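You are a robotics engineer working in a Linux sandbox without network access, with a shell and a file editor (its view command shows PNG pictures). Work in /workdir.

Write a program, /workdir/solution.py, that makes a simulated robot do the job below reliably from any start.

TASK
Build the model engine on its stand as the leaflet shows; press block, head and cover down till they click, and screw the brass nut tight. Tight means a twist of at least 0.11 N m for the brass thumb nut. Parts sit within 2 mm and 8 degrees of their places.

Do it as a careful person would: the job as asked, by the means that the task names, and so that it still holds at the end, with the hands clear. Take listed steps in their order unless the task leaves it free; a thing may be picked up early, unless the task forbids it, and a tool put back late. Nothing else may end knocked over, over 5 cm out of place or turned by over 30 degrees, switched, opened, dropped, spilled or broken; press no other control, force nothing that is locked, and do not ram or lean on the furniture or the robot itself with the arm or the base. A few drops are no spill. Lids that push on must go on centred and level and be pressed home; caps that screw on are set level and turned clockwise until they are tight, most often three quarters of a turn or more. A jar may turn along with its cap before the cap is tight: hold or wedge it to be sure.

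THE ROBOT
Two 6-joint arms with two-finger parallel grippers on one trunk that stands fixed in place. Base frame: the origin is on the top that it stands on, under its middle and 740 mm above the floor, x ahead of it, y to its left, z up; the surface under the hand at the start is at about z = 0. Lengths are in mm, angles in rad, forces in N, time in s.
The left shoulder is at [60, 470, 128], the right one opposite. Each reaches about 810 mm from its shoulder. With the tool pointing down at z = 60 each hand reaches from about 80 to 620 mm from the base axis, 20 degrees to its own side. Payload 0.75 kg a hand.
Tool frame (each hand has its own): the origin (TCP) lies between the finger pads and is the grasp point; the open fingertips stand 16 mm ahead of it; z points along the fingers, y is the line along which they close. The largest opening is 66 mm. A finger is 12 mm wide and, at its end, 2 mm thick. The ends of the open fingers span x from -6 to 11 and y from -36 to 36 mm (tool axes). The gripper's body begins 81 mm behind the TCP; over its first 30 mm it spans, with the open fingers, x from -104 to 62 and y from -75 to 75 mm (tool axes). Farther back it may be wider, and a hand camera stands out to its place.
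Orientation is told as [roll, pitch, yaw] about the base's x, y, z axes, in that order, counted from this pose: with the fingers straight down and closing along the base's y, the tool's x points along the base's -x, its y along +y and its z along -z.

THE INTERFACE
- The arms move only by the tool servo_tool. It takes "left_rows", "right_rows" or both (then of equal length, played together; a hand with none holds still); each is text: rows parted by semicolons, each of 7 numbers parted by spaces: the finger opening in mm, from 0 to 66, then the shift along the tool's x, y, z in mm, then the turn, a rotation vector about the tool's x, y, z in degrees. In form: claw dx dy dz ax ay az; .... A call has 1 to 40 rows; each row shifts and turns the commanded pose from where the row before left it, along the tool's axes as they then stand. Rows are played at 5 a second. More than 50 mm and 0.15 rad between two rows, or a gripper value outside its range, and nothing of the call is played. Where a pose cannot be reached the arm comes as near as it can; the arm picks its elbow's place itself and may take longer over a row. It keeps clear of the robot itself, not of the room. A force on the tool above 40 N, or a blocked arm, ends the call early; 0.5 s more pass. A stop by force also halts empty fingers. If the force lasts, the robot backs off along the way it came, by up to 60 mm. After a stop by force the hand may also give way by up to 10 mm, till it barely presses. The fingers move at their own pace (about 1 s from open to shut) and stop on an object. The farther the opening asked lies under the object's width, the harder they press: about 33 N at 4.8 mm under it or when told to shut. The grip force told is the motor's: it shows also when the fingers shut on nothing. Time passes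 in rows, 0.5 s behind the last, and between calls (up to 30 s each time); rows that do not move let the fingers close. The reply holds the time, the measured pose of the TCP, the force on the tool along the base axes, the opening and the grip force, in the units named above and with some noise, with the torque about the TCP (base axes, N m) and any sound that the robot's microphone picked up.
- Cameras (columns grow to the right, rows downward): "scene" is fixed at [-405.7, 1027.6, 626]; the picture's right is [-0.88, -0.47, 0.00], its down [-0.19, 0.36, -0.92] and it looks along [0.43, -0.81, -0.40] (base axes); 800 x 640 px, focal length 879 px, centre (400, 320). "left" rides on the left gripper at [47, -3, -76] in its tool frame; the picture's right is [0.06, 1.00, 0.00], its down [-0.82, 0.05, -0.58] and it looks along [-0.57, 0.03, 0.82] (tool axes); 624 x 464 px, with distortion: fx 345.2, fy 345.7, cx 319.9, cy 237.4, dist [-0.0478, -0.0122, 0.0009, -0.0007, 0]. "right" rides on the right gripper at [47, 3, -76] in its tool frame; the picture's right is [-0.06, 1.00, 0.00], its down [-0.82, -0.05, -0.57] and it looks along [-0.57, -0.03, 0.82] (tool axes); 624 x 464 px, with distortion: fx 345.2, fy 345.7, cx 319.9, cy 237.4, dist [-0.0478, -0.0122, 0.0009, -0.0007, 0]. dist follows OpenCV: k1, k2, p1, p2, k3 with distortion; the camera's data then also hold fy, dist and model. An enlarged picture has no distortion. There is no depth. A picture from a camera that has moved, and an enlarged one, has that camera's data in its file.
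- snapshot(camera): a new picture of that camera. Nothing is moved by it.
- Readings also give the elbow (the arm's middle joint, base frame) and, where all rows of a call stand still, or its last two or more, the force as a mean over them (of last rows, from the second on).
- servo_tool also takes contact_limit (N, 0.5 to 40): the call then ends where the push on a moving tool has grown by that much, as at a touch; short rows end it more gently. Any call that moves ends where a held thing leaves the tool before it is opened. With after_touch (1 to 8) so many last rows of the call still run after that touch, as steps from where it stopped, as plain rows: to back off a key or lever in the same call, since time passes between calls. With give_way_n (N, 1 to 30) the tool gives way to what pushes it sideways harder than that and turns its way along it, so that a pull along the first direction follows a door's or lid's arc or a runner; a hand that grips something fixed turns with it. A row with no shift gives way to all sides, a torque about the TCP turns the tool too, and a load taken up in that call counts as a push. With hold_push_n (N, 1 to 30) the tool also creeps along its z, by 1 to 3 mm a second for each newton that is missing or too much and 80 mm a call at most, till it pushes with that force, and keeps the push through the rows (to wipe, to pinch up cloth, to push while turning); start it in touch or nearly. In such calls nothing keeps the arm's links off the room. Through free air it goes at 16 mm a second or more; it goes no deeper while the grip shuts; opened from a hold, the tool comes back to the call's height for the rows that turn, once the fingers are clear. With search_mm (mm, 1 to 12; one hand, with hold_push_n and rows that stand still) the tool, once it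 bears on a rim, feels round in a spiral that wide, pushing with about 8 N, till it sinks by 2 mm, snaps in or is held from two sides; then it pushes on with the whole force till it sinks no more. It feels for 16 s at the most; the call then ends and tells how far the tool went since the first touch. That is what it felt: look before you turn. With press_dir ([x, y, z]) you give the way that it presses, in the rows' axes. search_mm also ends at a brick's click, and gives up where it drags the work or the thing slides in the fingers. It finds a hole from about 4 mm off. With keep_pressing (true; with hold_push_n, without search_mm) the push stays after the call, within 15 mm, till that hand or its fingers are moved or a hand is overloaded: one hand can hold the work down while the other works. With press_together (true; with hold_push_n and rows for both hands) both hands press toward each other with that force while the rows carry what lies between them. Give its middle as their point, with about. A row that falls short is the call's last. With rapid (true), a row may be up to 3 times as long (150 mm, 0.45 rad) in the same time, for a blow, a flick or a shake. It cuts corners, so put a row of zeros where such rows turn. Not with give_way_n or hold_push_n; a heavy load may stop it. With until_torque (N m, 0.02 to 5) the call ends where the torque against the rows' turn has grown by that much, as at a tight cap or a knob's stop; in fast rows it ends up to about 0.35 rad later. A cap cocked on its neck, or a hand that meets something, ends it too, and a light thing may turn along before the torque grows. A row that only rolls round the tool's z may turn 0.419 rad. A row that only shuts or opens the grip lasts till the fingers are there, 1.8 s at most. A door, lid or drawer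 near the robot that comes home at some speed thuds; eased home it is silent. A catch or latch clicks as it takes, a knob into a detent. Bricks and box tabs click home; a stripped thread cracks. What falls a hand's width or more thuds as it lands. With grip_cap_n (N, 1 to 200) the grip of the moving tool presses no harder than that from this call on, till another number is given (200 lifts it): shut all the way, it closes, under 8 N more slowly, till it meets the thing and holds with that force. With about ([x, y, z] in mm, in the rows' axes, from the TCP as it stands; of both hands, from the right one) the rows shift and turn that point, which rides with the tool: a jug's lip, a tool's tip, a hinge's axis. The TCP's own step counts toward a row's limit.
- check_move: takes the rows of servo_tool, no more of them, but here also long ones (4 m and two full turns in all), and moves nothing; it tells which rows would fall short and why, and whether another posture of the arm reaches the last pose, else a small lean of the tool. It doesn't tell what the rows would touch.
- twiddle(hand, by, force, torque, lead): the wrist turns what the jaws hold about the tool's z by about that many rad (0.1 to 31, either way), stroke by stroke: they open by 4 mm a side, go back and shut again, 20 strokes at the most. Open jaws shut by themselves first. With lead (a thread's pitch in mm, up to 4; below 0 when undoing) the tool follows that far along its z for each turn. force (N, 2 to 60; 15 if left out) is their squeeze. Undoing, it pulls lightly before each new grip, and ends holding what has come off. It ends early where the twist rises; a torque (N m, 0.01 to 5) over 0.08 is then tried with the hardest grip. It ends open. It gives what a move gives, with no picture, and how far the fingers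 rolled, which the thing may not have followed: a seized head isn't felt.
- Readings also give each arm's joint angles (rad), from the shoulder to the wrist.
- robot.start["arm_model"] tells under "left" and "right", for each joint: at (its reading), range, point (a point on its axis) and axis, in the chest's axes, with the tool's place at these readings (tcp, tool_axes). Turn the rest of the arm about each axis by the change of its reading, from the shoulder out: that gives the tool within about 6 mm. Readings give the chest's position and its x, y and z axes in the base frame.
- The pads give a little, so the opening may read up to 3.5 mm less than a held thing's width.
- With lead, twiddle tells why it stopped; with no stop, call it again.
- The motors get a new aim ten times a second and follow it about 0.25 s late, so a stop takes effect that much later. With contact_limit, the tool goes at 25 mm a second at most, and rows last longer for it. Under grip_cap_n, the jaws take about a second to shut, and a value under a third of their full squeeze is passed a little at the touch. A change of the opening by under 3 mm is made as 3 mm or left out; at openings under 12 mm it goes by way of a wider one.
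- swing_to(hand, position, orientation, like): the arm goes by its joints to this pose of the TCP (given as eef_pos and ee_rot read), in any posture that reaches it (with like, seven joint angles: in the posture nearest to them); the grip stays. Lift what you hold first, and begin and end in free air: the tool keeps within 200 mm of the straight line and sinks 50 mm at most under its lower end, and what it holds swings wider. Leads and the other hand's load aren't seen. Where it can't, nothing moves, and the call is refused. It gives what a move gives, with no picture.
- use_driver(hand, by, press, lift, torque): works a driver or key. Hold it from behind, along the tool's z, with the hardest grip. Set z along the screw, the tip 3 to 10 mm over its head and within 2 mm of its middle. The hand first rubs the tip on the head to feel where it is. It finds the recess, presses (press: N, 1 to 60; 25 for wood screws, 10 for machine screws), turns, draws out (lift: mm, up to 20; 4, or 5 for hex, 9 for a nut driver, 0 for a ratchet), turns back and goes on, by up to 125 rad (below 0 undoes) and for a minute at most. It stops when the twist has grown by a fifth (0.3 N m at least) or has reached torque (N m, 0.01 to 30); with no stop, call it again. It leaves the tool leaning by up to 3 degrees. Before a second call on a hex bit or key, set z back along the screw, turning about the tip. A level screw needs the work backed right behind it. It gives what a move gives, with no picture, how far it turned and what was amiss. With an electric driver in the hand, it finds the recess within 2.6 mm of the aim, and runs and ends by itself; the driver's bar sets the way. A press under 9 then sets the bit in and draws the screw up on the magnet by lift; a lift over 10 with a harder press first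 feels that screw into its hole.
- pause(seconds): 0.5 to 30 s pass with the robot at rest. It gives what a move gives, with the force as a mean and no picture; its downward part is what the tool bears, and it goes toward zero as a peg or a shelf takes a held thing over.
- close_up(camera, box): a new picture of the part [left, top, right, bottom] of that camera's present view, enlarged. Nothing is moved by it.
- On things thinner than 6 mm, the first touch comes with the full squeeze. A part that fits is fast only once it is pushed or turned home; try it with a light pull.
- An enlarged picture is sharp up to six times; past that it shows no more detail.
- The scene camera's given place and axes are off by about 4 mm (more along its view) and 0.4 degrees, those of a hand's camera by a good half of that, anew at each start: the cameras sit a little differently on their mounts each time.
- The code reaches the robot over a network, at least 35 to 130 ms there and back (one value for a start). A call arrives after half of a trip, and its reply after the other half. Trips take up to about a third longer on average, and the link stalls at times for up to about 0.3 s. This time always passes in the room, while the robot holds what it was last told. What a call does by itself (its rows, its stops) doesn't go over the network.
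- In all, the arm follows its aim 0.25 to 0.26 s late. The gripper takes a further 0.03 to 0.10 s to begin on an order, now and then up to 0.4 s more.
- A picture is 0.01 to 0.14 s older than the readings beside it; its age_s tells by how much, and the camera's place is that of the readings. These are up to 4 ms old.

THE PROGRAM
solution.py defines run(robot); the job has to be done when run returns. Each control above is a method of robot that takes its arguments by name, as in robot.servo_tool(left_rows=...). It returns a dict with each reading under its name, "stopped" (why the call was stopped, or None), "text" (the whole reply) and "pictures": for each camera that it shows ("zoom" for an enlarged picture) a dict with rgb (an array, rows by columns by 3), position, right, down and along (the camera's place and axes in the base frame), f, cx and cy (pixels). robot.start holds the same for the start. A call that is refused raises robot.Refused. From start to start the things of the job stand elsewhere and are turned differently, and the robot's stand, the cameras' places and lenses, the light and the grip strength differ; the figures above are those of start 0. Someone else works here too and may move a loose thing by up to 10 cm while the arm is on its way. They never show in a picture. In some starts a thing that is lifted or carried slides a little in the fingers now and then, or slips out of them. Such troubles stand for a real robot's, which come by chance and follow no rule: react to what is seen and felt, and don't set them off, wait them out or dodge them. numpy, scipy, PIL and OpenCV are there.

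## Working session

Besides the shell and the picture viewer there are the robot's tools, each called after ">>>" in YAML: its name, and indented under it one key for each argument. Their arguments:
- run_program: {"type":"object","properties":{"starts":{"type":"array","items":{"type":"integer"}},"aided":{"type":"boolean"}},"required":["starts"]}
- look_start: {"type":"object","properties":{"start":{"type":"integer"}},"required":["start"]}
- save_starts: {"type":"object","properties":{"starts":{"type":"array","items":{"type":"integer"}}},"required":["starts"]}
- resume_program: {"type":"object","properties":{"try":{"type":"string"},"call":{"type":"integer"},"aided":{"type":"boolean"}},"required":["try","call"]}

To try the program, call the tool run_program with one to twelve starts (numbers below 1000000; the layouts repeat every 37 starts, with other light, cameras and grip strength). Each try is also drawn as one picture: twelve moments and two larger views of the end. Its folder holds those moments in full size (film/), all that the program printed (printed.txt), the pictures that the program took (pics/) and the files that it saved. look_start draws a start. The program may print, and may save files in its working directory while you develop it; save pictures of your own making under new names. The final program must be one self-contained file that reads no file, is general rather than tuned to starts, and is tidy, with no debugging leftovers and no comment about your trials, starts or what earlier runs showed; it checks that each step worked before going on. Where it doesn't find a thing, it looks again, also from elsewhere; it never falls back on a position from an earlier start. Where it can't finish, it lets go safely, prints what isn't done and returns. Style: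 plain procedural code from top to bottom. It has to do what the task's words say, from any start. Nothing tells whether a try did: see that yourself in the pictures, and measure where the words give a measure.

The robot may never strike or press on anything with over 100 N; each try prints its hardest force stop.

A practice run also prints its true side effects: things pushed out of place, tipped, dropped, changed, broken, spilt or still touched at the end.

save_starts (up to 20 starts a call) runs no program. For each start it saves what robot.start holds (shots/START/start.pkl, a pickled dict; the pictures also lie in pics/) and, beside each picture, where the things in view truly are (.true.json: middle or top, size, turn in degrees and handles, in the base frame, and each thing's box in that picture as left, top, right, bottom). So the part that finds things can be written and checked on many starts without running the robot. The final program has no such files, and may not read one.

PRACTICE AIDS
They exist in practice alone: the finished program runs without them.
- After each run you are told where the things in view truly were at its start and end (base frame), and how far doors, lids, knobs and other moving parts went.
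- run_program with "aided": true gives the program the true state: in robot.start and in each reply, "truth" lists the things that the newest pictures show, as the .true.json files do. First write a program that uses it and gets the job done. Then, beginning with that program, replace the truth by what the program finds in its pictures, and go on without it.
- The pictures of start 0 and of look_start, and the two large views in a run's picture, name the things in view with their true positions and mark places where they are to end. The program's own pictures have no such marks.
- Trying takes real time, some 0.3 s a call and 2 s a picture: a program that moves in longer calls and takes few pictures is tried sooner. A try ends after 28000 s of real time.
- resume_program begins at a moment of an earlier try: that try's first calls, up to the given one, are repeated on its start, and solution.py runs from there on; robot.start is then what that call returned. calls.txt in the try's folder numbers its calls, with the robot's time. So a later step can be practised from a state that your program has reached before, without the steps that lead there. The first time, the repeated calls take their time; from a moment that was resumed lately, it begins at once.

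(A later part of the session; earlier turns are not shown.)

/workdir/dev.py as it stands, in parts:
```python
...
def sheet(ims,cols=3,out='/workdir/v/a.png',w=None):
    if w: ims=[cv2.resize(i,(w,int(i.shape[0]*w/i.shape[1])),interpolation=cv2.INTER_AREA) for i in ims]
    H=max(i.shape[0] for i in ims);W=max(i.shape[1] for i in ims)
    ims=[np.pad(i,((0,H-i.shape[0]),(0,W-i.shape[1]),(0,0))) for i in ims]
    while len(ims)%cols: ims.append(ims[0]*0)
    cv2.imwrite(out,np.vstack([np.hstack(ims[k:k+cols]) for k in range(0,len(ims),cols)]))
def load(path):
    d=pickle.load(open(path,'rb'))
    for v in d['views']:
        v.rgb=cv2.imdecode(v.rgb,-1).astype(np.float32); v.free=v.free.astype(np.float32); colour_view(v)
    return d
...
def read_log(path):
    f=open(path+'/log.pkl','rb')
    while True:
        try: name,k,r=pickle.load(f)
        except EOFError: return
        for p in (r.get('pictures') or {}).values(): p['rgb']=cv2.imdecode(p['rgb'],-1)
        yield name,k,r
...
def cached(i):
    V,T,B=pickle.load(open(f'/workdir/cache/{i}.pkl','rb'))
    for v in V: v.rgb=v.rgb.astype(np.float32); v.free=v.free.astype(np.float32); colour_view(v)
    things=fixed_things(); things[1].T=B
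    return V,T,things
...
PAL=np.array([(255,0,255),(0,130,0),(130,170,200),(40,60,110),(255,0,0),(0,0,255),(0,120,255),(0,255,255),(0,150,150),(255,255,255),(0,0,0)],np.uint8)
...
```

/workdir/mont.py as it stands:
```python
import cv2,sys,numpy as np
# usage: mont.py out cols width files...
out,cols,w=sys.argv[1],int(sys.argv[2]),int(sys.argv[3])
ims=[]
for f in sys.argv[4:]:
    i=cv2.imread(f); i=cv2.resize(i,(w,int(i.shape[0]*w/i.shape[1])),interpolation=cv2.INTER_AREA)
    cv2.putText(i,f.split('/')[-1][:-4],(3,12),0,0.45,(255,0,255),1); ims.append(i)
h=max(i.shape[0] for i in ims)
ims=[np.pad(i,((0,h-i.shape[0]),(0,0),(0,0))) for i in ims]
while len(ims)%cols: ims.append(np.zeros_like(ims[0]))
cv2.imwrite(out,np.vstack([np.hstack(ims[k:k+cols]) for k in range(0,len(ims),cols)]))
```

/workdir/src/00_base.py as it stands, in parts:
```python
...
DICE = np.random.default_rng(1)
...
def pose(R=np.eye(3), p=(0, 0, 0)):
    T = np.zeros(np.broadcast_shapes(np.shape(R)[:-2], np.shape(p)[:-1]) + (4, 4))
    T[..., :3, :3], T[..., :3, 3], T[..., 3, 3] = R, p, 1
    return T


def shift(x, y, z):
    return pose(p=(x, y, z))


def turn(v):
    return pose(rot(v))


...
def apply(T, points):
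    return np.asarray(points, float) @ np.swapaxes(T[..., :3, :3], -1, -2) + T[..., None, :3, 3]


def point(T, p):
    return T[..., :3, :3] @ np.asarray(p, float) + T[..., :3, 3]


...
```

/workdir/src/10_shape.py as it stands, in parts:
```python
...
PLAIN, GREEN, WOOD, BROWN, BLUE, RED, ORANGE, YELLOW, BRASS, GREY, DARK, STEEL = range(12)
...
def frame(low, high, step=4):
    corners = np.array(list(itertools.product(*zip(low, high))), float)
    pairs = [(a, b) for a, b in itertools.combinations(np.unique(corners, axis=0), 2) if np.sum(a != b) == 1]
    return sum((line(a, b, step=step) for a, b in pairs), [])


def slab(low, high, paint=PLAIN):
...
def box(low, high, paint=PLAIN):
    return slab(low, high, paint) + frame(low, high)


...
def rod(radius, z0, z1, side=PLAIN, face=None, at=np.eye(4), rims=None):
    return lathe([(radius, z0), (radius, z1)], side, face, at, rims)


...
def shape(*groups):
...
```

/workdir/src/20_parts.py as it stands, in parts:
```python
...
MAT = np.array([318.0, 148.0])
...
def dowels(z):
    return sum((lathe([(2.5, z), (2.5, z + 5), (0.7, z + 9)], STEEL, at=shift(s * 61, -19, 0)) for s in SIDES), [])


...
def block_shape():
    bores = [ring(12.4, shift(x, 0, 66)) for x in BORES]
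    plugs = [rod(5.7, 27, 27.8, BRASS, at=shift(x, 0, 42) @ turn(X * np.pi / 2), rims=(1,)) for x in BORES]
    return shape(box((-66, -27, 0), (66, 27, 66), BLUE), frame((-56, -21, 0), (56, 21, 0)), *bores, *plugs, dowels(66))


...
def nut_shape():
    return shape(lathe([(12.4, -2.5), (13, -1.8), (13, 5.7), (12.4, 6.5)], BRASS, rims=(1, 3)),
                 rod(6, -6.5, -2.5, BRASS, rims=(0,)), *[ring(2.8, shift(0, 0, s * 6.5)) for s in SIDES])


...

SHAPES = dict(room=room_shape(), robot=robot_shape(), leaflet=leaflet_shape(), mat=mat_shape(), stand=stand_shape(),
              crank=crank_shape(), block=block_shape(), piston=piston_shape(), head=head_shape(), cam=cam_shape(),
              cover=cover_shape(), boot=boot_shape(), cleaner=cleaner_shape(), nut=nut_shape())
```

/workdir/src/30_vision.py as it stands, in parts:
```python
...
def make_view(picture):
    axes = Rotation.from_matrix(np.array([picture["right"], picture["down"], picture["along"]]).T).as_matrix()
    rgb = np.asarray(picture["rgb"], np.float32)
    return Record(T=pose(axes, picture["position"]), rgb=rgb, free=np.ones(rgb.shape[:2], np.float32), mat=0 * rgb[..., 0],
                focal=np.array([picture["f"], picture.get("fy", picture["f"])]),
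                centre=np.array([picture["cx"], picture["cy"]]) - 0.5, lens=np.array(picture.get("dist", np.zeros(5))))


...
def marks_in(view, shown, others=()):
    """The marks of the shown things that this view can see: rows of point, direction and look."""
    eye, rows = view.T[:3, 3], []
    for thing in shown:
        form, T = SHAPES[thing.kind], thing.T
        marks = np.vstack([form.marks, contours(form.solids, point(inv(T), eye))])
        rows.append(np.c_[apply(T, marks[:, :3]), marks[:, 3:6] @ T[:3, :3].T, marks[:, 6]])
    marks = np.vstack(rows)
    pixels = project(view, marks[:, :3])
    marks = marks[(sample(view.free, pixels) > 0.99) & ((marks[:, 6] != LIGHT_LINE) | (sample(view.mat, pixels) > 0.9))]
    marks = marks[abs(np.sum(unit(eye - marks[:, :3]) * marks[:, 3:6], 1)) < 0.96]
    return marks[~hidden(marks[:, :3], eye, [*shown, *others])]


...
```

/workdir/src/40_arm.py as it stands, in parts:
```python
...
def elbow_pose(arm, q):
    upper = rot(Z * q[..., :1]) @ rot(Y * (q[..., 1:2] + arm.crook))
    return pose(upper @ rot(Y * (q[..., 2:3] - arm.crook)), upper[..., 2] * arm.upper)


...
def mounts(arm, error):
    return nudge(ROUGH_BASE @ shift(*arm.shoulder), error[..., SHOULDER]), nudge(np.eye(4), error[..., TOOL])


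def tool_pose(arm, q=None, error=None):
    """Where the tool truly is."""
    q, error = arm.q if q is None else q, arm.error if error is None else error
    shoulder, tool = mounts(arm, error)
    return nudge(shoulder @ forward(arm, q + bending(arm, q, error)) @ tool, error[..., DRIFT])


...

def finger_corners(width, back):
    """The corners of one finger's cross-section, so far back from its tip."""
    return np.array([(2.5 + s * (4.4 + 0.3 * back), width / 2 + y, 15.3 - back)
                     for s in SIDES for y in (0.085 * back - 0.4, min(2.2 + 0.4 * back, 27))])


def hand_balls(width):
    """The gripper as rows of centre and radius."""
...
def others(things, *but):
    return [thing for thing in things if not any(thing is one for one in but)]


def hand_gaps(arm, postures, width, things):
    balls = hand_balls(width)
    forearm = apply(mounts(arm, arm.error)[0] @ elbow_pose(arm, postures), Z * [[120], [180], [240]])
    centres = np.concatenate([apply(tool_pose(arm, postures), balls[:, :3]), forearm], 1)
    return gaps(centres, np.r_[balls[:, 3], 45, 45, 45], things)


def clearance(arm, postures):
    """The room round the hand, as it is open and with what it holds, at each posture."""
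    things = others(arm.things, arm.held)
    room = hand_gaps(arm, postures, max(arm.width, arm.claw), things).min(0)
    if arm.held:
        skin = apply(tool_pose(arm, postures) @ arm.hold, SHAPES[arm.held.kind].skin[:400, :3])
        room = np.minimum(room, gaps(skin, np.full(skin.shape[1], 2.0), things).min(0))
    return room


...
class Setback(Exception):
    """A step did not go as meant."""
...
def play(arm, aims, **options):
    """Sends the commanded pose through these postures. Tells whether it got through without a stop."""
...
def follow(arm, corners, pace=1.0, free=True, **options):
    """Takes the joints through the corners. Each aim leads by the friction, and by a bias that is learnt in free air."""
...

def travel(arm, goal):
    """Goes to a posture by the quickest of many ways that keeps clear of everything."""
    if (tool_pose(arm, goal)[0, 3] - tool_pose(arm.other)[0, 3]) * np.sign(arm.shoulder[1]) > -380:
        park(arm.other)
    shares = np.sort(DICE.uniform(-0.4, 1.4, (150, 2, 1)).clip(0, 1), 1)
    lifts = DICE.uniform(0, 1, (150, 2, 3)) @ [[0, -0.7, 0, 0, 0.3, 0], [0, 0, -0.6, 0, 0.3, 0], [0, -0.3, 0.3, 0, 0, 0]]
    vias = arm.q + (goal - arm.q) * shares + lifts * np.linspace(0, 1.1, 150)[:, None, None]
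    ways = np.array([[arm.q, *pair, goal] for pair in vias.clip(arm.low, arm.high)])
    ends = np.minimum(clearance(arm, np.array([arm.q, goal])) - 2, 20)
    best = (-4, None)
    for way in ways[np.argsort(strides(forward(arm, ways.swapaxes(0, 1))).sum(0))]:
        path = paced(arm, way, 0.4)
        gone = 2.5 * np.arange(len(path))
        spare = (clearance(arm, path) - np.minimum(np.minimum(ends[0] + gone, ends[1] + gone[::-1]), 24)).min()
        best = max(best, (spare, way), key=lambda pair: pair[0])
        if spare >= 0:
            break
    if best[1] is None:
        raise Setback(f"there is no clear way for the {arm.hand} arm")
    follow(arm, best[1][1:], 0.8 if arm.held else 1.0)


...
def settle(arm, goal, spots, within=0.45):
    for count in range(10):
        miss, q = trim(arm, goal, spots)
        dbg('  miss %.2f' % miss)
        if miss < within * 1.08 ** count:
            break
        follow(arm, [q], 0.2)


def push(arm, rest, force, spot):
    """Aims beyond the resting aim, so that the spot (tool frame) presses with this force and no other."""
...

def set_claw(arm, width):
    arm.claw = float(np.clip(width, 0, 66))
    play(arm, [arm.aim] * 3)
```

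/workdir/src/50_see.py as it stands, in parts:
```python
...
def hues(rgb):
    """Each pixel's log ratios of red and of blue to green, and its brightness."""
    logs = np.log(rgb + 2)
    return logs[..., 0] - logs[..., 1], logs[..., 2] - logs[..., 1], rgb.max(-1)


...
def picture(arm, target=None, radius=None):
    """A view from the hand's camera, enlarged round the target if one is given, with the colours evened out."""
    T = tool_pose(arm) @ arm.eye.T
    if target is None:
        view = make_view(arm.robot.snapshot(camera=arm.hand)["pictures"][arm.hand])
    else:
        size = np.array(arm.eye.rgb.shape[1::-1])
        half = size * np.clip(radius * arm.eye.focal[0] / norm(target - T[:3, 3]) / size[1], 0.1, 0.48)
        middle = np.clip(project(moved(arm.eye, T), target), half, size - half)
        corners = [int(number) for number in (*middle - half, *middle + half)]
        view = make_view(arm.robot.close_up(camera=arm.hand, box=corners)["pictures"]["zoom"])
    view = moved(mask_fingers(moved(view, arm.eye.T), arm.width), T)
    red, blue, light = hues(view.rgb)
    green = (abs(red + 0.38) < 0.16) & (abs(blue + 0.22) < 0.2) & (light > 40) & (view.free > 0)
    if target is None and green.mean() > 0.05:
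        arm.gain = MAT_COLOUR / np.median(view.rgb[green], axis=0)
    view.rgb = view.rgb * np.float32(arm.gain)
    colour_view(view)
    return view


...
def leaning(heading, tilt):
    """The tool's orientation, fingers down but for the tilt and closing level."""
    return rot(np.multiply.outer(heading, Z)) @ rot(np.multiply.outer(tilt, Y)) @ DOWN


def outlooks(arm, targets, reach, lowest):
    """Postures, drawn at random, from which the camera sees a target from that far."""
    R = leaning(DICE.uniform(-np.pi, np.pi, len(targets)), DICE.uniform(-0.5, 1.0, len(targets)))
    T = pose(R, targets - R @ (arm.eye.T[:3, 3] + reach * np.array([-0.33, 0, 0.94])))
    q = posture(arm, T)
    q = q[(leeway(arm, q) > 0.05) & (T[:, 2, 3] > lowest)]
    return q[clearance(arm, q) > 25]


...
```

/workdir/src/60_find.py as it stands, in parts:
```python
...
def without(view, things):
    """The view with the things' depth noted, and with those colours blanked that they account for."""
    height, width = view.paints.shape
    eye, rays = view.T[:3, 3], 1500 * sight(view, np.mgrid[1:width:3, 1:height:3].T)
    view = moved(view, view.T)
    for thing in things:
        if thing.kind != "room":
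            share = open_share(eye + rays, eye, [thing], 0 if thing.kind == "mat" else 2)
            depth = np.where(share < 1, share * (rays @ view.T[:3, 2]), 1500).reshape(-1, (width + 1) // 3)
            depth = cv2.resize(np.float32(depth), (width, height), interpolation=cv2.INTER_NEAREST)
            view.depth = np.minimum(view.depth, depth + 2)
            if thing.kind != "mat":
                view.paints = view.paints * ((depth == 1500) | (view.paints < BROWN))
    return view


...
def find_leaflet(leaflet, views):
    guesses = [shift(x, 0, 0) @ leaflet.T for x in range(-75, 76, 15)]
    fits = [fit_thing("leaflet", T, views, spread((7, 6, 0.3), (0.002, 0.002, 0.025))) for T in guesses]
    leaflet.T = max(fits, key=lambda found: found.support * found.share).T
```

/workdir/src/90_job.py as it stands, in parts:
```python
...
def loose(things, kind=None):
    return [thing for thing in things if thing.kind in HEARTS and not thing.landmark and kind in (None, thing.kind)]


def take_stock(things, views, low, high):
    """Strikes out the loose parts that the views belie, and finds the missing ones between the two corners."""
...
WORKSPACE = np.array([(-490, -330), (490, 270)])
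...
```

View /workdir/v/a.png

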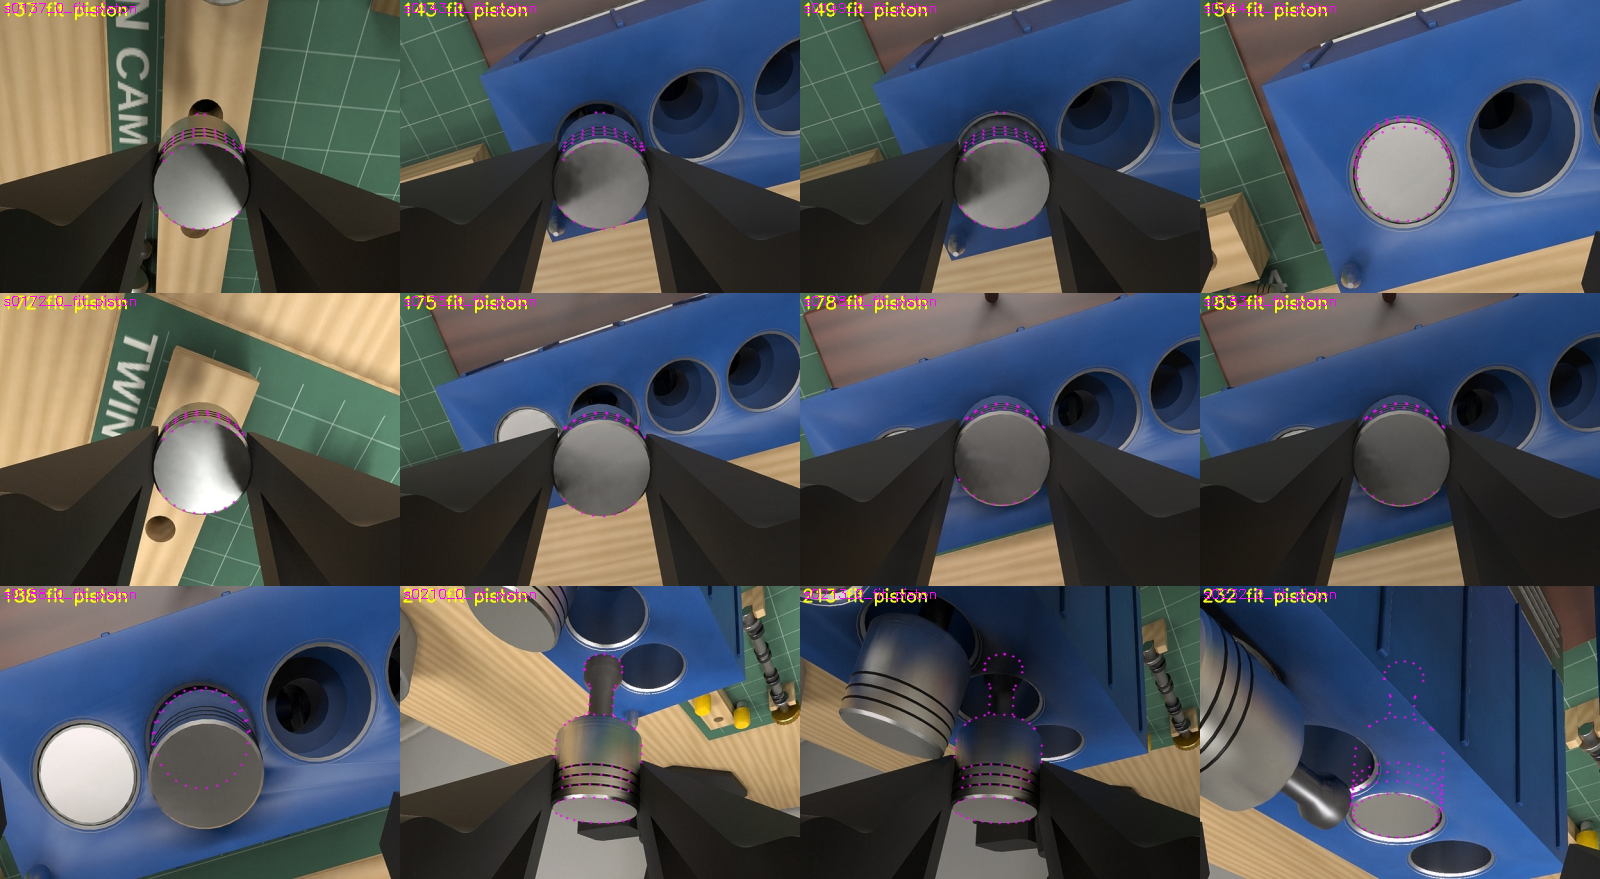

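```bash
cd /workdir && cat > t1.py <<'E'
from dev import *
ims=[]
for n,(name,k,r) in enumerate(read_log('runs/016_start10')):
    if n in (623,624): print(n,r['text'][:700],'\n')
    if 610<n<645:
        for t in r.get('truth',[]):
            if 'filter' in t['name'] and n in(618,619,623,624,625,629,630,632): print(n,t)
    if n in (619,629,630,632,633,613) and r.get('pictures'): ims.append(list(r['pictures'].values())[0]['rgb'][:,:,::-1])
    if n>645: break
sheet(ims,3,w=420)
E
python t1.py
```

```text
623 t: 865.5
left_eef_pos: [332.4, 369.1, 274.8]
left_ee_rot: [0.056, -0.161, -0.768]
left_ft_force: [-0.3, 0.2, -0.8]
left_mean force: [0.04, -0.01, 0.26]
left_torque: [0.0, 0.03, 0.01]
left_width: 66.0
left_grip_force: 0.2
left_joint angles: [0.344, -0.328, 0.0, 1.765, 0.014, 1.538, -0.421]
left_elbow: [22.0, 483.9, 431.0]
right_eef_pos: [382.0, -268.5, 27.7]
right_ee_rot: [0.04, 0.103, 0.541]
right_ft_force: [1.4, 1.5, 7.3]
right_mean force: [1.38, 1.34, 5.43]
right_torque: [-0.26, 0.08, 0.05]
right_width: 48.5
right_grip_force: 32.9
right_joint angles: [0.538, 0.323, 0.0, 1.841, 0.045, 1.082, -0.026]
right_elbow: [189.9, -392.0, 394.3]
right joints allow a turn about the tool's z of: [2.967, 

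624 t: 866.7
left_eef_pos: [332.4, 369.1, 274.8]
left_ee_rot: [0.056, -0.161, -0.768]
left_ft_force: [0.4, 0.1, 0.5]
left_torque: [-0.01, 0.0, 0.03]
left_width: 66.0
left_grip_force: 0.0
left_joint angles: [0.344, -0.328, 0.0, 1.765, 0.014, 1.538, -0.421]
left_elbow: [22.0, 483.9, 431.0]
right_eef_pos: [381.3, -268.8, 27.8]
right_ee_rot: [0.04, 0.106, 0.543]
right_ft_force: [-1.0, 0.6, -0.1]
right_torque: [0.02, 0.12, -0.07]
right_width: 16.6
right_grip_force: 32.6
right_joint angles: [0.539, 0.321, 0.0, 1.841, 0.044, 1.087, -0.024]
right_elbow: [189.9, -392.0, 394.3]
right joints allow a turn about the tool's z of: [2.967, -2.967]
chest position: [0.1, 0.1, 128.1]
chest axes: [[1.0, 0.0, 0.0],  
```

View /workdir/v/a.png

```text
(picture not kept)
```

```bash
cd /workdir
python mont.py v/a.png 4 400 runs/016_start10/s0341* runs/016_start10/s0353* runs/016_start10/s0359* runs/016_start10/s0368* runs/016_start10/s0408* runs/016_start10/s0334* runs/016_start10/s0789*
```

```text
(no output)
```

View /workdir/v/a.png

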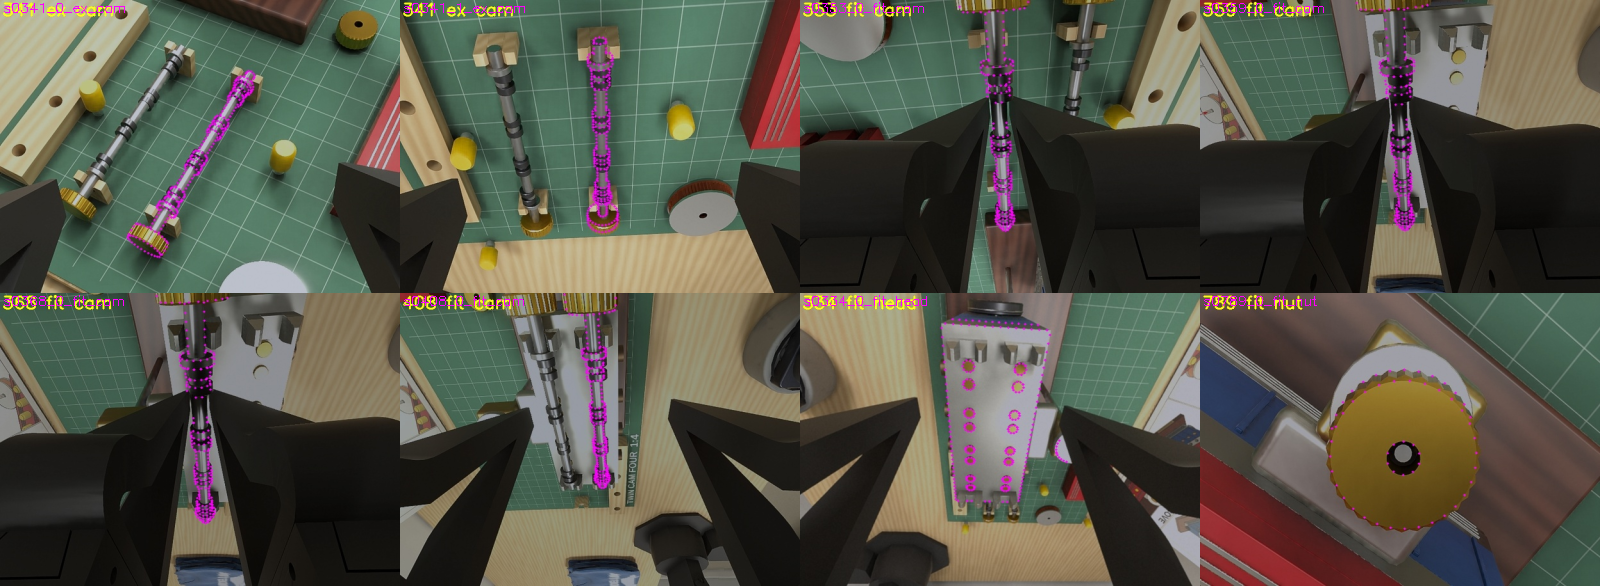

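```bash
cd /workdir && cat > t1.py <<'E'
from dev import *
last={}
f=open('runs/016_start10/log.pkl','rb');n=-1
while True:
    try: name,k,r=pickle.load(f)
    except EOFError: break
    n+=1
    for t in r.get('truth',[]): last[t['name']]=(n,t)
    if n in (239,334,408,789):
        print('--',n)
        for nm,(m,t) in last.items():
            if abs(t['centre'][1])<80 and t['centre'][2]>30 : print(m,{k:v for k,v in t.items() if k not in('box','boxes','pictures')})
E
python t1.py | cut -c1-200; cat mkcache.py | head -30
```

```text
-- 239
239 {'name': 'crankshaft', 'centre': [248.0, 5.0, 68.0], 'size': [152.0, 44.0, 44.0], 'yaw': -90.0, 'tilt': 0, 'foot_top_z': [46.0, 90.0]}
239 {'name': 'cylinder block', 'centre': [248.0, 5.0, 106.0], 'size': [132.0, 54.0, 75.0], 'yaw': -90.0, 'tilt': 0, 'foot_top_z': [68.0, 143.0]}
239 {'name': 'cylinder head', 'centre': [411.0, 45.0, 39.0], 'size': [132.0, 99.0, 58.0], 'yaw': -90.0, 'tilt': 0, 'foot_top_z': [10.0, 68.0]}
237 {'name': 'engine stand', 'centre': [263.0, 5.0, 76.0], 'size': [190.0, 126.0, 132.0], 'yaw': -90.0, 'tilt': 0, 'foot_top_z': [10.0, 142.0]}
-- 334
334 {'name': 'crankshaft', 'centre': [248.0, 6.0, 68.0], 'size': [152.0, 44.0, 44.0], 'yaw': -90.0, 'tilt': 0, 'foot_top_z': [46.0, 90.0]}
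334 {'name': 'piston', 'centre': [247.0, 48.0, 110.0], 'size': [23.0, 23.0, 46.0], 'yaw': -25.0, 'tilt': 0, 'foot_top_z': [87.0, 133.0]}
334 {'name': 'cylinder block', 'centre': [248.0, 6.0, 106.0], 'size': [132.0, 54.0, 75.0], 'yaw': -90.0, 'tilt': 0, 'foot_top_z': [68.0, 143.0]}
334 {'name': 'cylinder head', 'centre': [270.0, 6.0, 164.0], 'size': [132.0, 99.0, 58.0], 'yaw': -90.0, 'tilt': 0, 'foot_top_z': [135.0, 193.0]}
334 {'name': 'engine stand', 'centre': [263.0, 6.0, 76.0], 'size': [190.0, 126.0, 132.0], 'yaw': -90.0, 'tilt': 0, 'foot_top_z': [10.0, 142.0]}
-- 408
408 {'name': 'crankshaft', 'centre': [248.0, 6.0, 68.0], 'size': [152.0, 44.0, 44.0], 'yaw': -90.0, 'tilt': 0, 'foot_top_z': [46.0, 90.0]}
408 {'name': 'piston', 'centre': [247.0, 48.0, 110.0], 'size': [23.0, 23.0, 46.0], 'yaw': -25.0, 'tilt': 0, 'foot_top_z': [87.0, 133.0]}
408 {'name': 'camshaft', 'centre': [262.0, -3.0, 168.0], 'size': [135.0, 22.0, 22.0], 'yaw': -90.0, 'tilt': 0, 'foot_top_z': [157.0, 179.0]}
408 {'name': 'cylinder block', 'centre': [248.0, 6.0, 106.0], 'size': [132.0, 54.0, 75.0], 'yaw': -90.0, 'tilt': 0, 'foot_top_z': [68.0, 143.0]}
408 {'name': 'cylinder head', 'centre': [270.0, 6.0, 164.0], 'size': [132.0, 99.0, 58.0], 'yaw': -90.0, 'tilt': 0, 'foot_top_z': [135.0, 193.0]}
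408 {'name': 'engine stand', 'centre': [263.0, 6.0, 76.0], 'size': [190.0, 126.0, 132.0], 'yaw': -90.0, 'tilt': 0, 'foot_top_z': [10.0, 142.0]}
-- 789
789 {'name': 'crankshaft', 'centre': [248.0, 4.0, 68.0], 'size': [152.0, 44.0, 44.0], 'yaw': -90.0, 'tilt': 0, 'foot_top_z': [46.0, 90.0]}
789 {'name': 'camshaft', 'centre': [261.0, -5.0, 167.0], 'size': [135.0, 22.0, 22.0], 'yaw': -90.0, 'tilt': 0, 'foot_top_z': [156.0, 178.0]}
789 {'name': 'spark plug boot', 'centre': [247.0, 18.0, 189.0], 'size': [14.0, 14.0, 26.0], 'yaw': -91.0, 'tilt': 0, 'foot_top_z': [176.0, 201.0]}
789 {'name': 'cylinder block', 'centre': [247.0, 4.0, 106.0], 'size': [132.0, 54.0, 75.0], 'yaw': -90.0, 'tilt': 0, 'foot_top_z': [68.0, 143.0]}
789 {'name': 'cylinder head', 'centre': [270.0, 4.0, 163.0], 'size': [132.0, 99.0, 58.0], 'yaw': -90.0, 'tilt': 0, 'foot_top_z': [134.0, 192.0]}
789 {'name': 'cam cover', 'centre': [247.0, 4.0, 172.0], 'size': [132.0, 54.0, 28.0], 'yaw': -90.0, 'tilt': 0, 'foot_top_z': [158.0, 186.0]}
789 {'name': 'brass thumb nut', 'centre': [305.0, 4.0, 189.0], 'size': [26.0, 26.0, 13.0], 'yaw': -67.0, 'tilt': 0, 'foot_top_z': [183.0, 196.0]}
728 {'name': 'engine stand', 'centre': [262.0, 4.0, 76.0], 'size': [190.0, 126.0, 132.0], 'yaw': -90.0, 'tilt': 0, 'foot_top_z': [10.0, 142.0]}
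653 {'name': 'engine leaflet', 'centre': [588.0, -12.0, 133.0], 'size': [420.0, 193.0, 265.0], 'yaw': -90.0, 'tilt': 0, 'foot_top_z': [0.0, 265.0]}
exec(open('dev.py').read())
QUIET[0]=True
NAME={'crankshaft':'crank','piston':'piston','camshaft':'cam','spark plug boot':'boot','air cleaner':'cleaner','cylinder block':'block','cylinder head':'head','cam cover':'cover','brass thumb nut':'nut','engine leaflet':'leaflet'}
for p in sys.argv[1:]:
    A,things,V,tr=replay(p); i=int(p.split('start')[1])%37
    base=np.mean([mounts(a,a.error)[0][:3,3] for a in A],0)-[0,60,128]
    bx=round((-base[1]-20)/50)*50+20;by=round((base[0]-5)/50)*50+5
    B=pose(ROUGH_BASE[:3,:3],(by,-bx,-10))
    T=[Record(kind=NAME[t['name']],c=point(B,t['centre']),yaw=t['yaw']+90,tilt=t['tilt']) for t in tr if t['name'] in NAME]
    for v in V: v.rgb=v.rgb.astype(np.float16); v.free=v.free>0; del v.mat,v.paints
    pickle.dump((V,T,pose(ROUGH_BASE[:3,:3],base)),open(f'cache/{i}.pkl','wb')); print(i,len(V),len(T),base-B[:3,3],end=' | ')
```

```bash
cd /workdir && cat ev.py ev.sh; ls cache | tr '\n' ' '
```

```text
exec(open('dev.py').read())
KIT=['block','cover','head','crank','cleaner','cam','cam']+['piston']*4+['nut']+['boot']*4
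def tilt_of(kind,T):
    a=np.degrees(angle(T[:3,2],Z)); return abs(a-90) if kind in('crank','cam') else min(a,180-a) if kind=='cleaner' else a
ims=[np.zeros((160,160,3),np.uint8)]
for i in map(int,sys.argv[2:]):
    V,TR,things=cached(i); t0=time.time()
    find_leaflet(things[2],V)
    W=[without(v,things) for v in V]
    places=DICE.uniform((-480,-330,-6),(480,260,50),(150000,3)); places=places[gaps(places[:,None],np.zeros(1),things).min(0)>2]; ws=[]
    for kind in KIT:
        r=find(kind,W,things,places)
        if not r or r[0].worth<.13: r=find(kind,W,things,places)
        if not r or r[0].worth<.13: print(i,kind,'NONE'); continue
        f=r[0]; c=point(f.T,SHAPES[kind].middle)
        t=min([t for t in TR if t.kind==kind],key=lambda t:norm(t.c-c),default=Record(c=c*0,tilt=0))
        th=Record(kind=kind,T=f.T,landmark=False)
        if kind=='cleaner': t.tilt=min(t.tilt,180-t.tilt)
        if norm(t.c-c)<25: t.hit=1
        if norm(t.c-c)>2.5 or (abs(tilt_of(kind,f.T)-t.tilt)>12 and kind not in('cam','crank')):
            print(i,kind,c.round(),'err %.1f tilt %d/%d'%(norm(t.c-c),tilt_of(kind,f.T),t.tilt), 'm %.2f s %.2f k %.1f'%(f.match,f.share,f.sink),np.array([x.worth for x in r[:3]]))
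            for v in seeing(V,c,things[:3])[:2]: ims.append(crop(v,c,SHAPES[kind].radius*1.3+8,[th],160,f'{i} {kind}'))
        else: ws.append(f.worth)
        things.append(th); W=[without(v,[th]) for v in W]
    for t in TR:
        if t.kind!='leaflet' and not hasattr(t,'hit'):
            print(i,'missed',t.kind,t.c,t.tilt,len(seeing(V,t.c,things[:3])))
            for v in seeing(V,t.c,things[:3])[:2]: ims+=[crop(v,t.c,50,[],160,f'{i} miss {t.kind}'),crop(Record(**{**vars(v),'rgb':PAL[v.paints][...,::-1].astype('f')}),t.c,50,[],160)]
    print(i,things[2].T[:2,3],'ok',len(ws),'least worth %.2f'%min(ws),'%.0fs'%(time.time()-t0))
sheet(ims,12,out=f'v/{sys.argv[1]}.png')
export OMP_NUM_THREADS=1 OPENBLAS_NUM_THREADS=1; python ev.py a $1 > v/a.txt & python ev.py b $2 > v/b.txt; wait; cat v/a.txt v/b.txt; python -c "
import cv2,numpy as np;cv2.imwrite('v/a.png',np.vstack([cv2.imread('v/a.png'),cv2.imread('v/b.png')]))"
0.pkl 1.pkl 10.pkl 11.pkl 12.pkl 14.pkl 17.pkl 2.pkl 28.pkl 3.pkl 30.pkl 34.pkl 4.pkl 5.pkl 6.pkl 7.pkl 8.pkl 9.pkl 
```

```bash
cd /workdir && cat > mkthings.py <<'E'
exec(open('dev.py').read())
QUIET[0]=True
for i in map(int,sys.argv[1:]):
    V,TR,things=cached(i); find_leaflet(things[2],V); take_stock(things,V,*WORKSPACE)
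    pickle.dump(things,open(f'cache/things{i}.pkl','wb')); print(i,len(things)-5,end=' | ',flush=True)
E
export OMP_NUM_THREADS=1 OPENBLAS_NUM_THREADS=1; python mkthings.py 0 2 3 4 9 14 17 28 30 > v/a.txt & python mkthings.py 34 1 5 6 7 8 10 11 12 > v/b.txt; wait; cat v/a.txt v/b.txt
cat >> dev.py <<'E'
def top_map(things,label='',k=.5):
    im=np.full((int(620*k),int(1000*k),3),200,np.uint8); px=lambda P:((np.asarray(P)[...,:2]*[1,-1]+[500,280])*k).astype(int)
    cv2.rectangle(im,tuple(px(-MAT).tolist()),tuple(px(MAT).tolist()),(90,130,90),-1)
    P=np.vstack([np.c_[apply(t.T,SHAPES[t.kind].skin[:,:3]),SHAPES[t.kind].skin[:,7]] for t in things if t.kind!='room'])
    for p in P[np.argsort(P[:,2])]: cv2.circle(im,tuple(px(p).tolist()),2 if p[3]in(0,2,4,5) else 1,[(150,150,150),*PAL[1:].tolist(),(230,230,230)][int(p[3])],-1)
    for t in things:
        if t.kind=='block': cv2.arrowedLine(im,tuple(px(point(t.T,(0,0,33))).tolist()),tuple(px(point(t.T,(0,0,110))).tolist()),(0,0,255),2)
    cv2.putText(im,label,(3,20),0,.7,(0,0,0),2); return im
def things_of(i): return pickle.load(open(f'/workdir/cache/things{i}.pkl','rb'))
E
python -c "
from dev import *
sheet([top_map(things_of(i),str(i),.7)[20:330,:400] for i in (0,2,3,4,9,14,17,28,30,34)],4)"
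```

```text
0 16 | 2 16 | 3 16 | 4 16 | 9 16 | 14 16 | 17 16 | 28 16 | 30 16 | 34 16 | 1 16 | 5 16 | 6 16 | 7 16 | 8 16 | 10 16 | 11 15 | 12 16 | 
```

View /workdir/v/a.png

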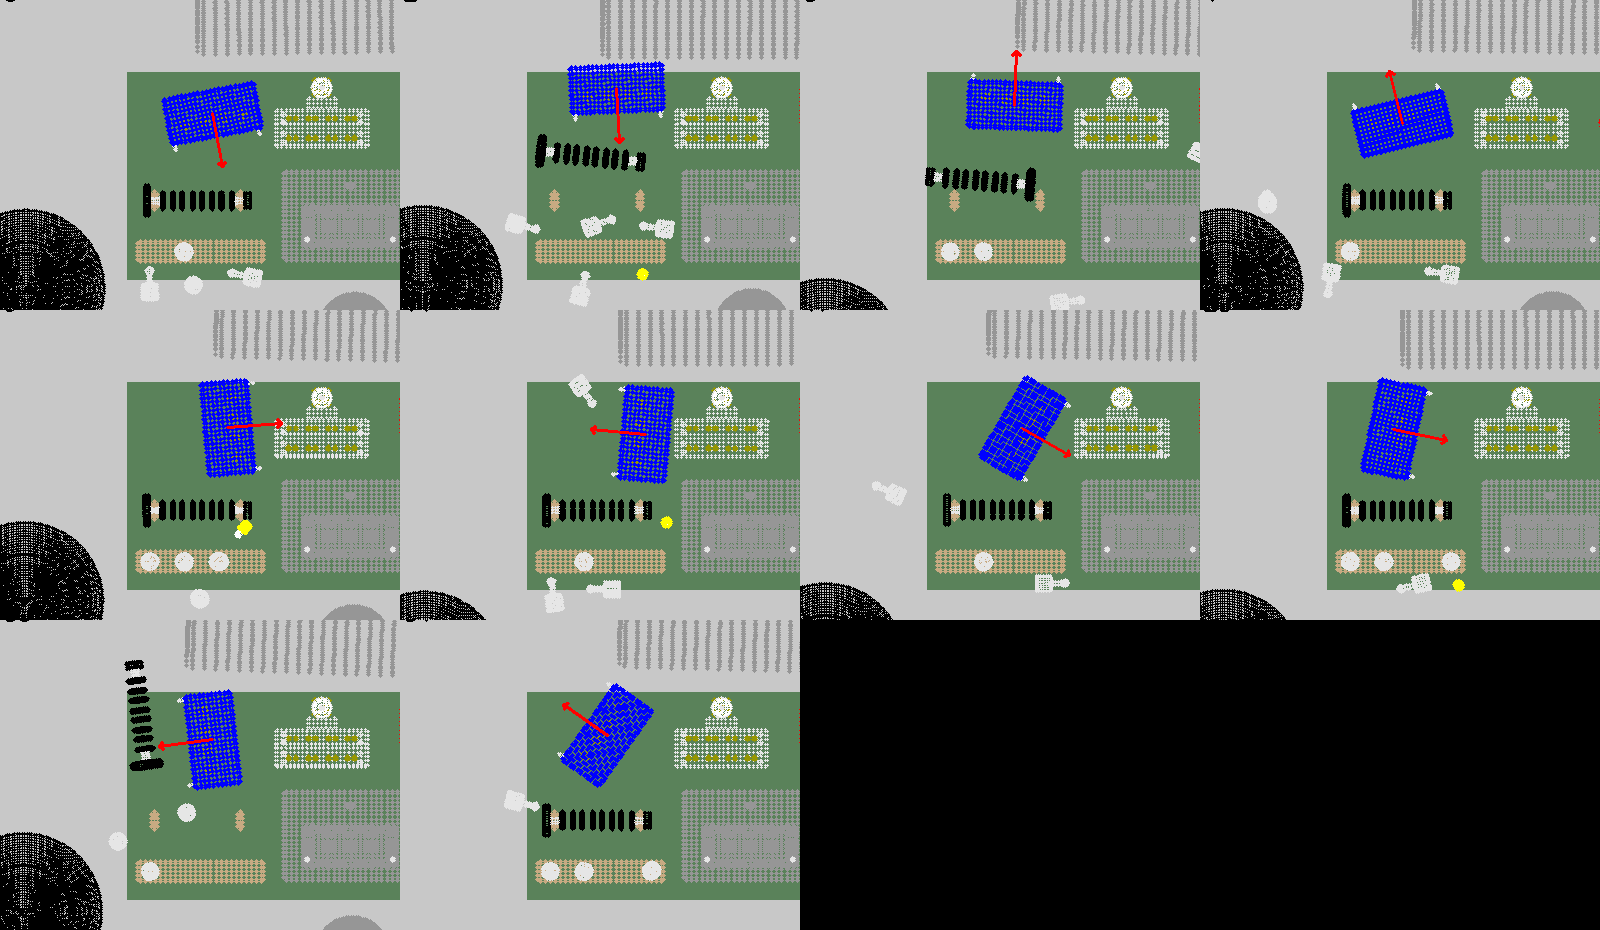

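```bash
cd /workdir && cat > t1.py <<'E'
import json,glob,collections
D=collections.defaultdict(list)
for i in range(37):
    seen={}
    for f in glob.glob(f'shots/{i}/pics/*.true.json'):
        d=json.load(open(f)); d=d if isinstance(d,list) else d.get('things',d)
        for t in d:
            if 'centre' in t: seen[(t['name'],tuple(t['centre']))]=t
    for (n,c),t in seen.items():
        if t.get('tilt',0)>(100 if n in('piston','spark plug boot') else 3) and n not in('crankshaft','camshaft'): D[n].append(f"{i}:{t['tilt']}")
for n,v in D.items(): print(n,' '.join(v))
E
python t1.py
```

```text
spark plug boot 0:180 6:180 17:180 29:180 33:180
air cleaner 0:23 1:14 2:19 3:17 11:15 12:18 15:15 18:15 19:22 21:17 22:24 25:15 26:15 29:16 31:16 32:16 33:16 34:17 36:17
cylinder block 0:90 2:90 3:90 4:90 9:90 14:90 17:90 24:90 28:90 30:90 34:90
brass thumb nut 4:21 5:90 6:55 22:28 23:23 28:52 30:27
piston 16:180 24:180 30:180
```

```bash
cd /workdir && cp -r src old/src_c3 && python - <<'E'
import re
def sub(f,a,b,n=1):
    s=open('src/'+f).read(); assert s.count(a)>=1,(f,a); open('src/'+f,'w').write(s.replace(a,b) if n==0 else s.replace(a,b,n))
sub('20_parts.py','''    return shape(box((-66, -27, 0), (66, 27, 66), BLUE), frame((-56, -21, 0), (56, 21, 0)), *bores, *plugs, dowels(66))
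''','''    _, *outside = box((-66, -27, 0), (66, 27, 66), BLUE)
    inside = [slab((-66, a, 0), (66, b, top))[0] for a, b, top in ((-27, -12.4, 66), (-27, 27, 64.5), (12.4, 27, 66))]
    return shape(outside, inside, frame((-56, -21, 0), (56, 21, 0)), *bores, *plugs, dowels(66))
''')
fc='''def finger_corners(width, back):
    """The corners of one finger's cross-section, so far back from its tip."""
    return np.array([(2.5 + s * (4.4 + 0.3 * back), width / 2 + y, 15.3 - back)
                     for s in SIDES for y in (0.085 * back - 0.4, min(2.2 + 0.4 * back, 27))])


'''
sub('40_arm.py',fc,'')
sub('20_parts.py','SHAPES = dict(',fc+'''def finger_shape():
    return shape(*[slab(finger_corners(0, back)[0], finger_corners(0, back)[3] + 5 * Z) for back in range(5, 90, 5)])


def palm_shape():
    return shape(slab((-28, -75, -104), (35, 75, -73)), slab((-108, -28, -130), (62, 28, -77)), rod(42, -240, -100))


SHAPES = dict(''')
sub('20_parts.py','nut=nut_shape())','''nut=nut_shape(), finger=finger_shape(),
              palm=palm_shape(), forearm=shape(rod(45, 0, 300)))''')
sub('30_vision.py','''    return Record(T=pose(axes, picture["position"]), rgb=rgb, free=np.ones(rgb.shape[:2], np.float32), mat=0 * rgb[..., 0],
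                focal=np.array([picture["f"], picture.get("fy", picture["f"])]),
                centre=np.array([picture["cx"], picture["cy"]]) - 0.5, lens=np.array(picture.get("dist", np.zeros(5))))
''','''    return Record(T=pose(axes, picture["position"]), rgb=rgb, free=np.ones(rgb.shape[:2], np.float32),
                  mat=0 * rgb[..., 0], screens=[], focal=np.array([picture["f"], picture.get("fy", picture["f"])]),
                  centre=np.array([picture["cx"], picture["cy"]]) - 0.5, lens=np.array(picture.get("dist", np.zeros(5))))
''')
sub('30_vision.py','[*shown, *others])]','[*shown, *others, *view.screens])]')
sub('50_see.py','''    red, blue, light = hues(view.rgb)
    green = (abs''','''    view.screens = body(arm.other)
    red, blue, light = hues(view.rgb)
    green = (abs''')
sub('60_find.py','''    for thing in things:
        if thing.kind != "room":''','''    for thing in things:
        if thing.kind != "room":''')
sub('40_arm.py','''def hand_gaps(arm, postures, width, things):''','''def body(arm):
    """The arm as things that may hide or hinder."""
    tool = tool_pose(arm)
    fingers = [tool @ shift(2.5, 0, 0) @ turn(Z * half) @ shift(-2.5, arm.width / 2, 0) for half in (0, np.pi)]
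    return [*[Record(kind="finger", T=T) for T in fingers], Record(kind="palm", T=tool),
            Record(kind="forearm", T=mounts(arm, arm.error)[0] @ elbow_pose(arm, arm.q))]


def hand_gaps(arm, postures, width, things, far=30.0):''')
sub('40_arm.py','45, 45, 45], things)','45, 45, 45], things, far)')
sub('40_arm.py','    things = others(arm.things, arm.held)\n','    things = others(arm.things, arm.held) + body(arm.other)\n')
sub('40_arm.py','''def travel(arm, goal):
    """Goes to a posture by the quickest of many ways that keeps clear of everything."""
    if (tool_pose''','''def travel(arm, goal, beside=False):
    """Goes to a posture by the quickest clear way. The other arm makes room, unless this one is to work beside it."""
    if not beside and (tool_pose''')
sub('40_arm.py','''        travel(arm, goal)
''','''        travel(arm, goal, beside=True)
''')
sub('40_arm.py','''        if miss < within * 1.08 ** count:
            break
        follow(arm, [q], 0.2)
''','''        if miss < within * 1.08 ** count:
            break
        follow(arm, [q], 0.2)
        if arm.reply[arm.hand + "_ft_force"][2] > 14:
            raise Setback(f"something is under the {arm.hand} hand")
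''')
sub('40_arm.py','''def set_claw(arm, width):
    arm.claw = float(np.clip(width, 0, 66))
    play(arm, [arm.aim] * 3)
''','''def set_claw(arm, width, **options):
    arm.claw = float(np.clip(width, 0, 66))
    for _ in range(4):
        before = arm.width
        play(arm, [arm.aim] * 3, **options)
        if min(abs(arm.width - before), abs(arm.width - arm.claw)) < 0.5:
            break
''')
sub('50_see.py','''    R = leaning(DICE.uniform(-np.pi, np.pi, len(targets)), DICE.uniform(-0.5, 1.0, len(targets)))
    T = pose(R, targets - R @ (arm.eye.T[:3, 3] + reach * np.array([-0.33, 0, 0.94])))
''','''    R = leaning(DICE.uniform(-np.pi, np.pi, len(targets)), DICE.uniform(-1.2, 1.0, len(targets)))
    T = pose(R, targets - R @ (arm.eye.T[:3, 3] + reach * np.array([-0.33, 0, 0.94])))
''')
E
python - <<'E'
from dev import *
for t in (-1.2,-.5,0,.34,1): print(t,leaning(0,t)@np.array([-0.33,0,.94]), leaning(0,t)[:,2])
E
```

```text
-1.2 [ 1.    0.   -0.03] [ 0.93  0.   -0.36]
-0.5 [ 0.74  0.   -0.67] [ 0.48  0.   -0.88]
0 [ 0.33  0.   -0.94] [ 0.  0. -1.]
0.34 [-0.  0. -1.] [-0.33  0.   -0.94]
1 [-0.61  0.   -0.79] [-0.84  0.   -0.54]
```

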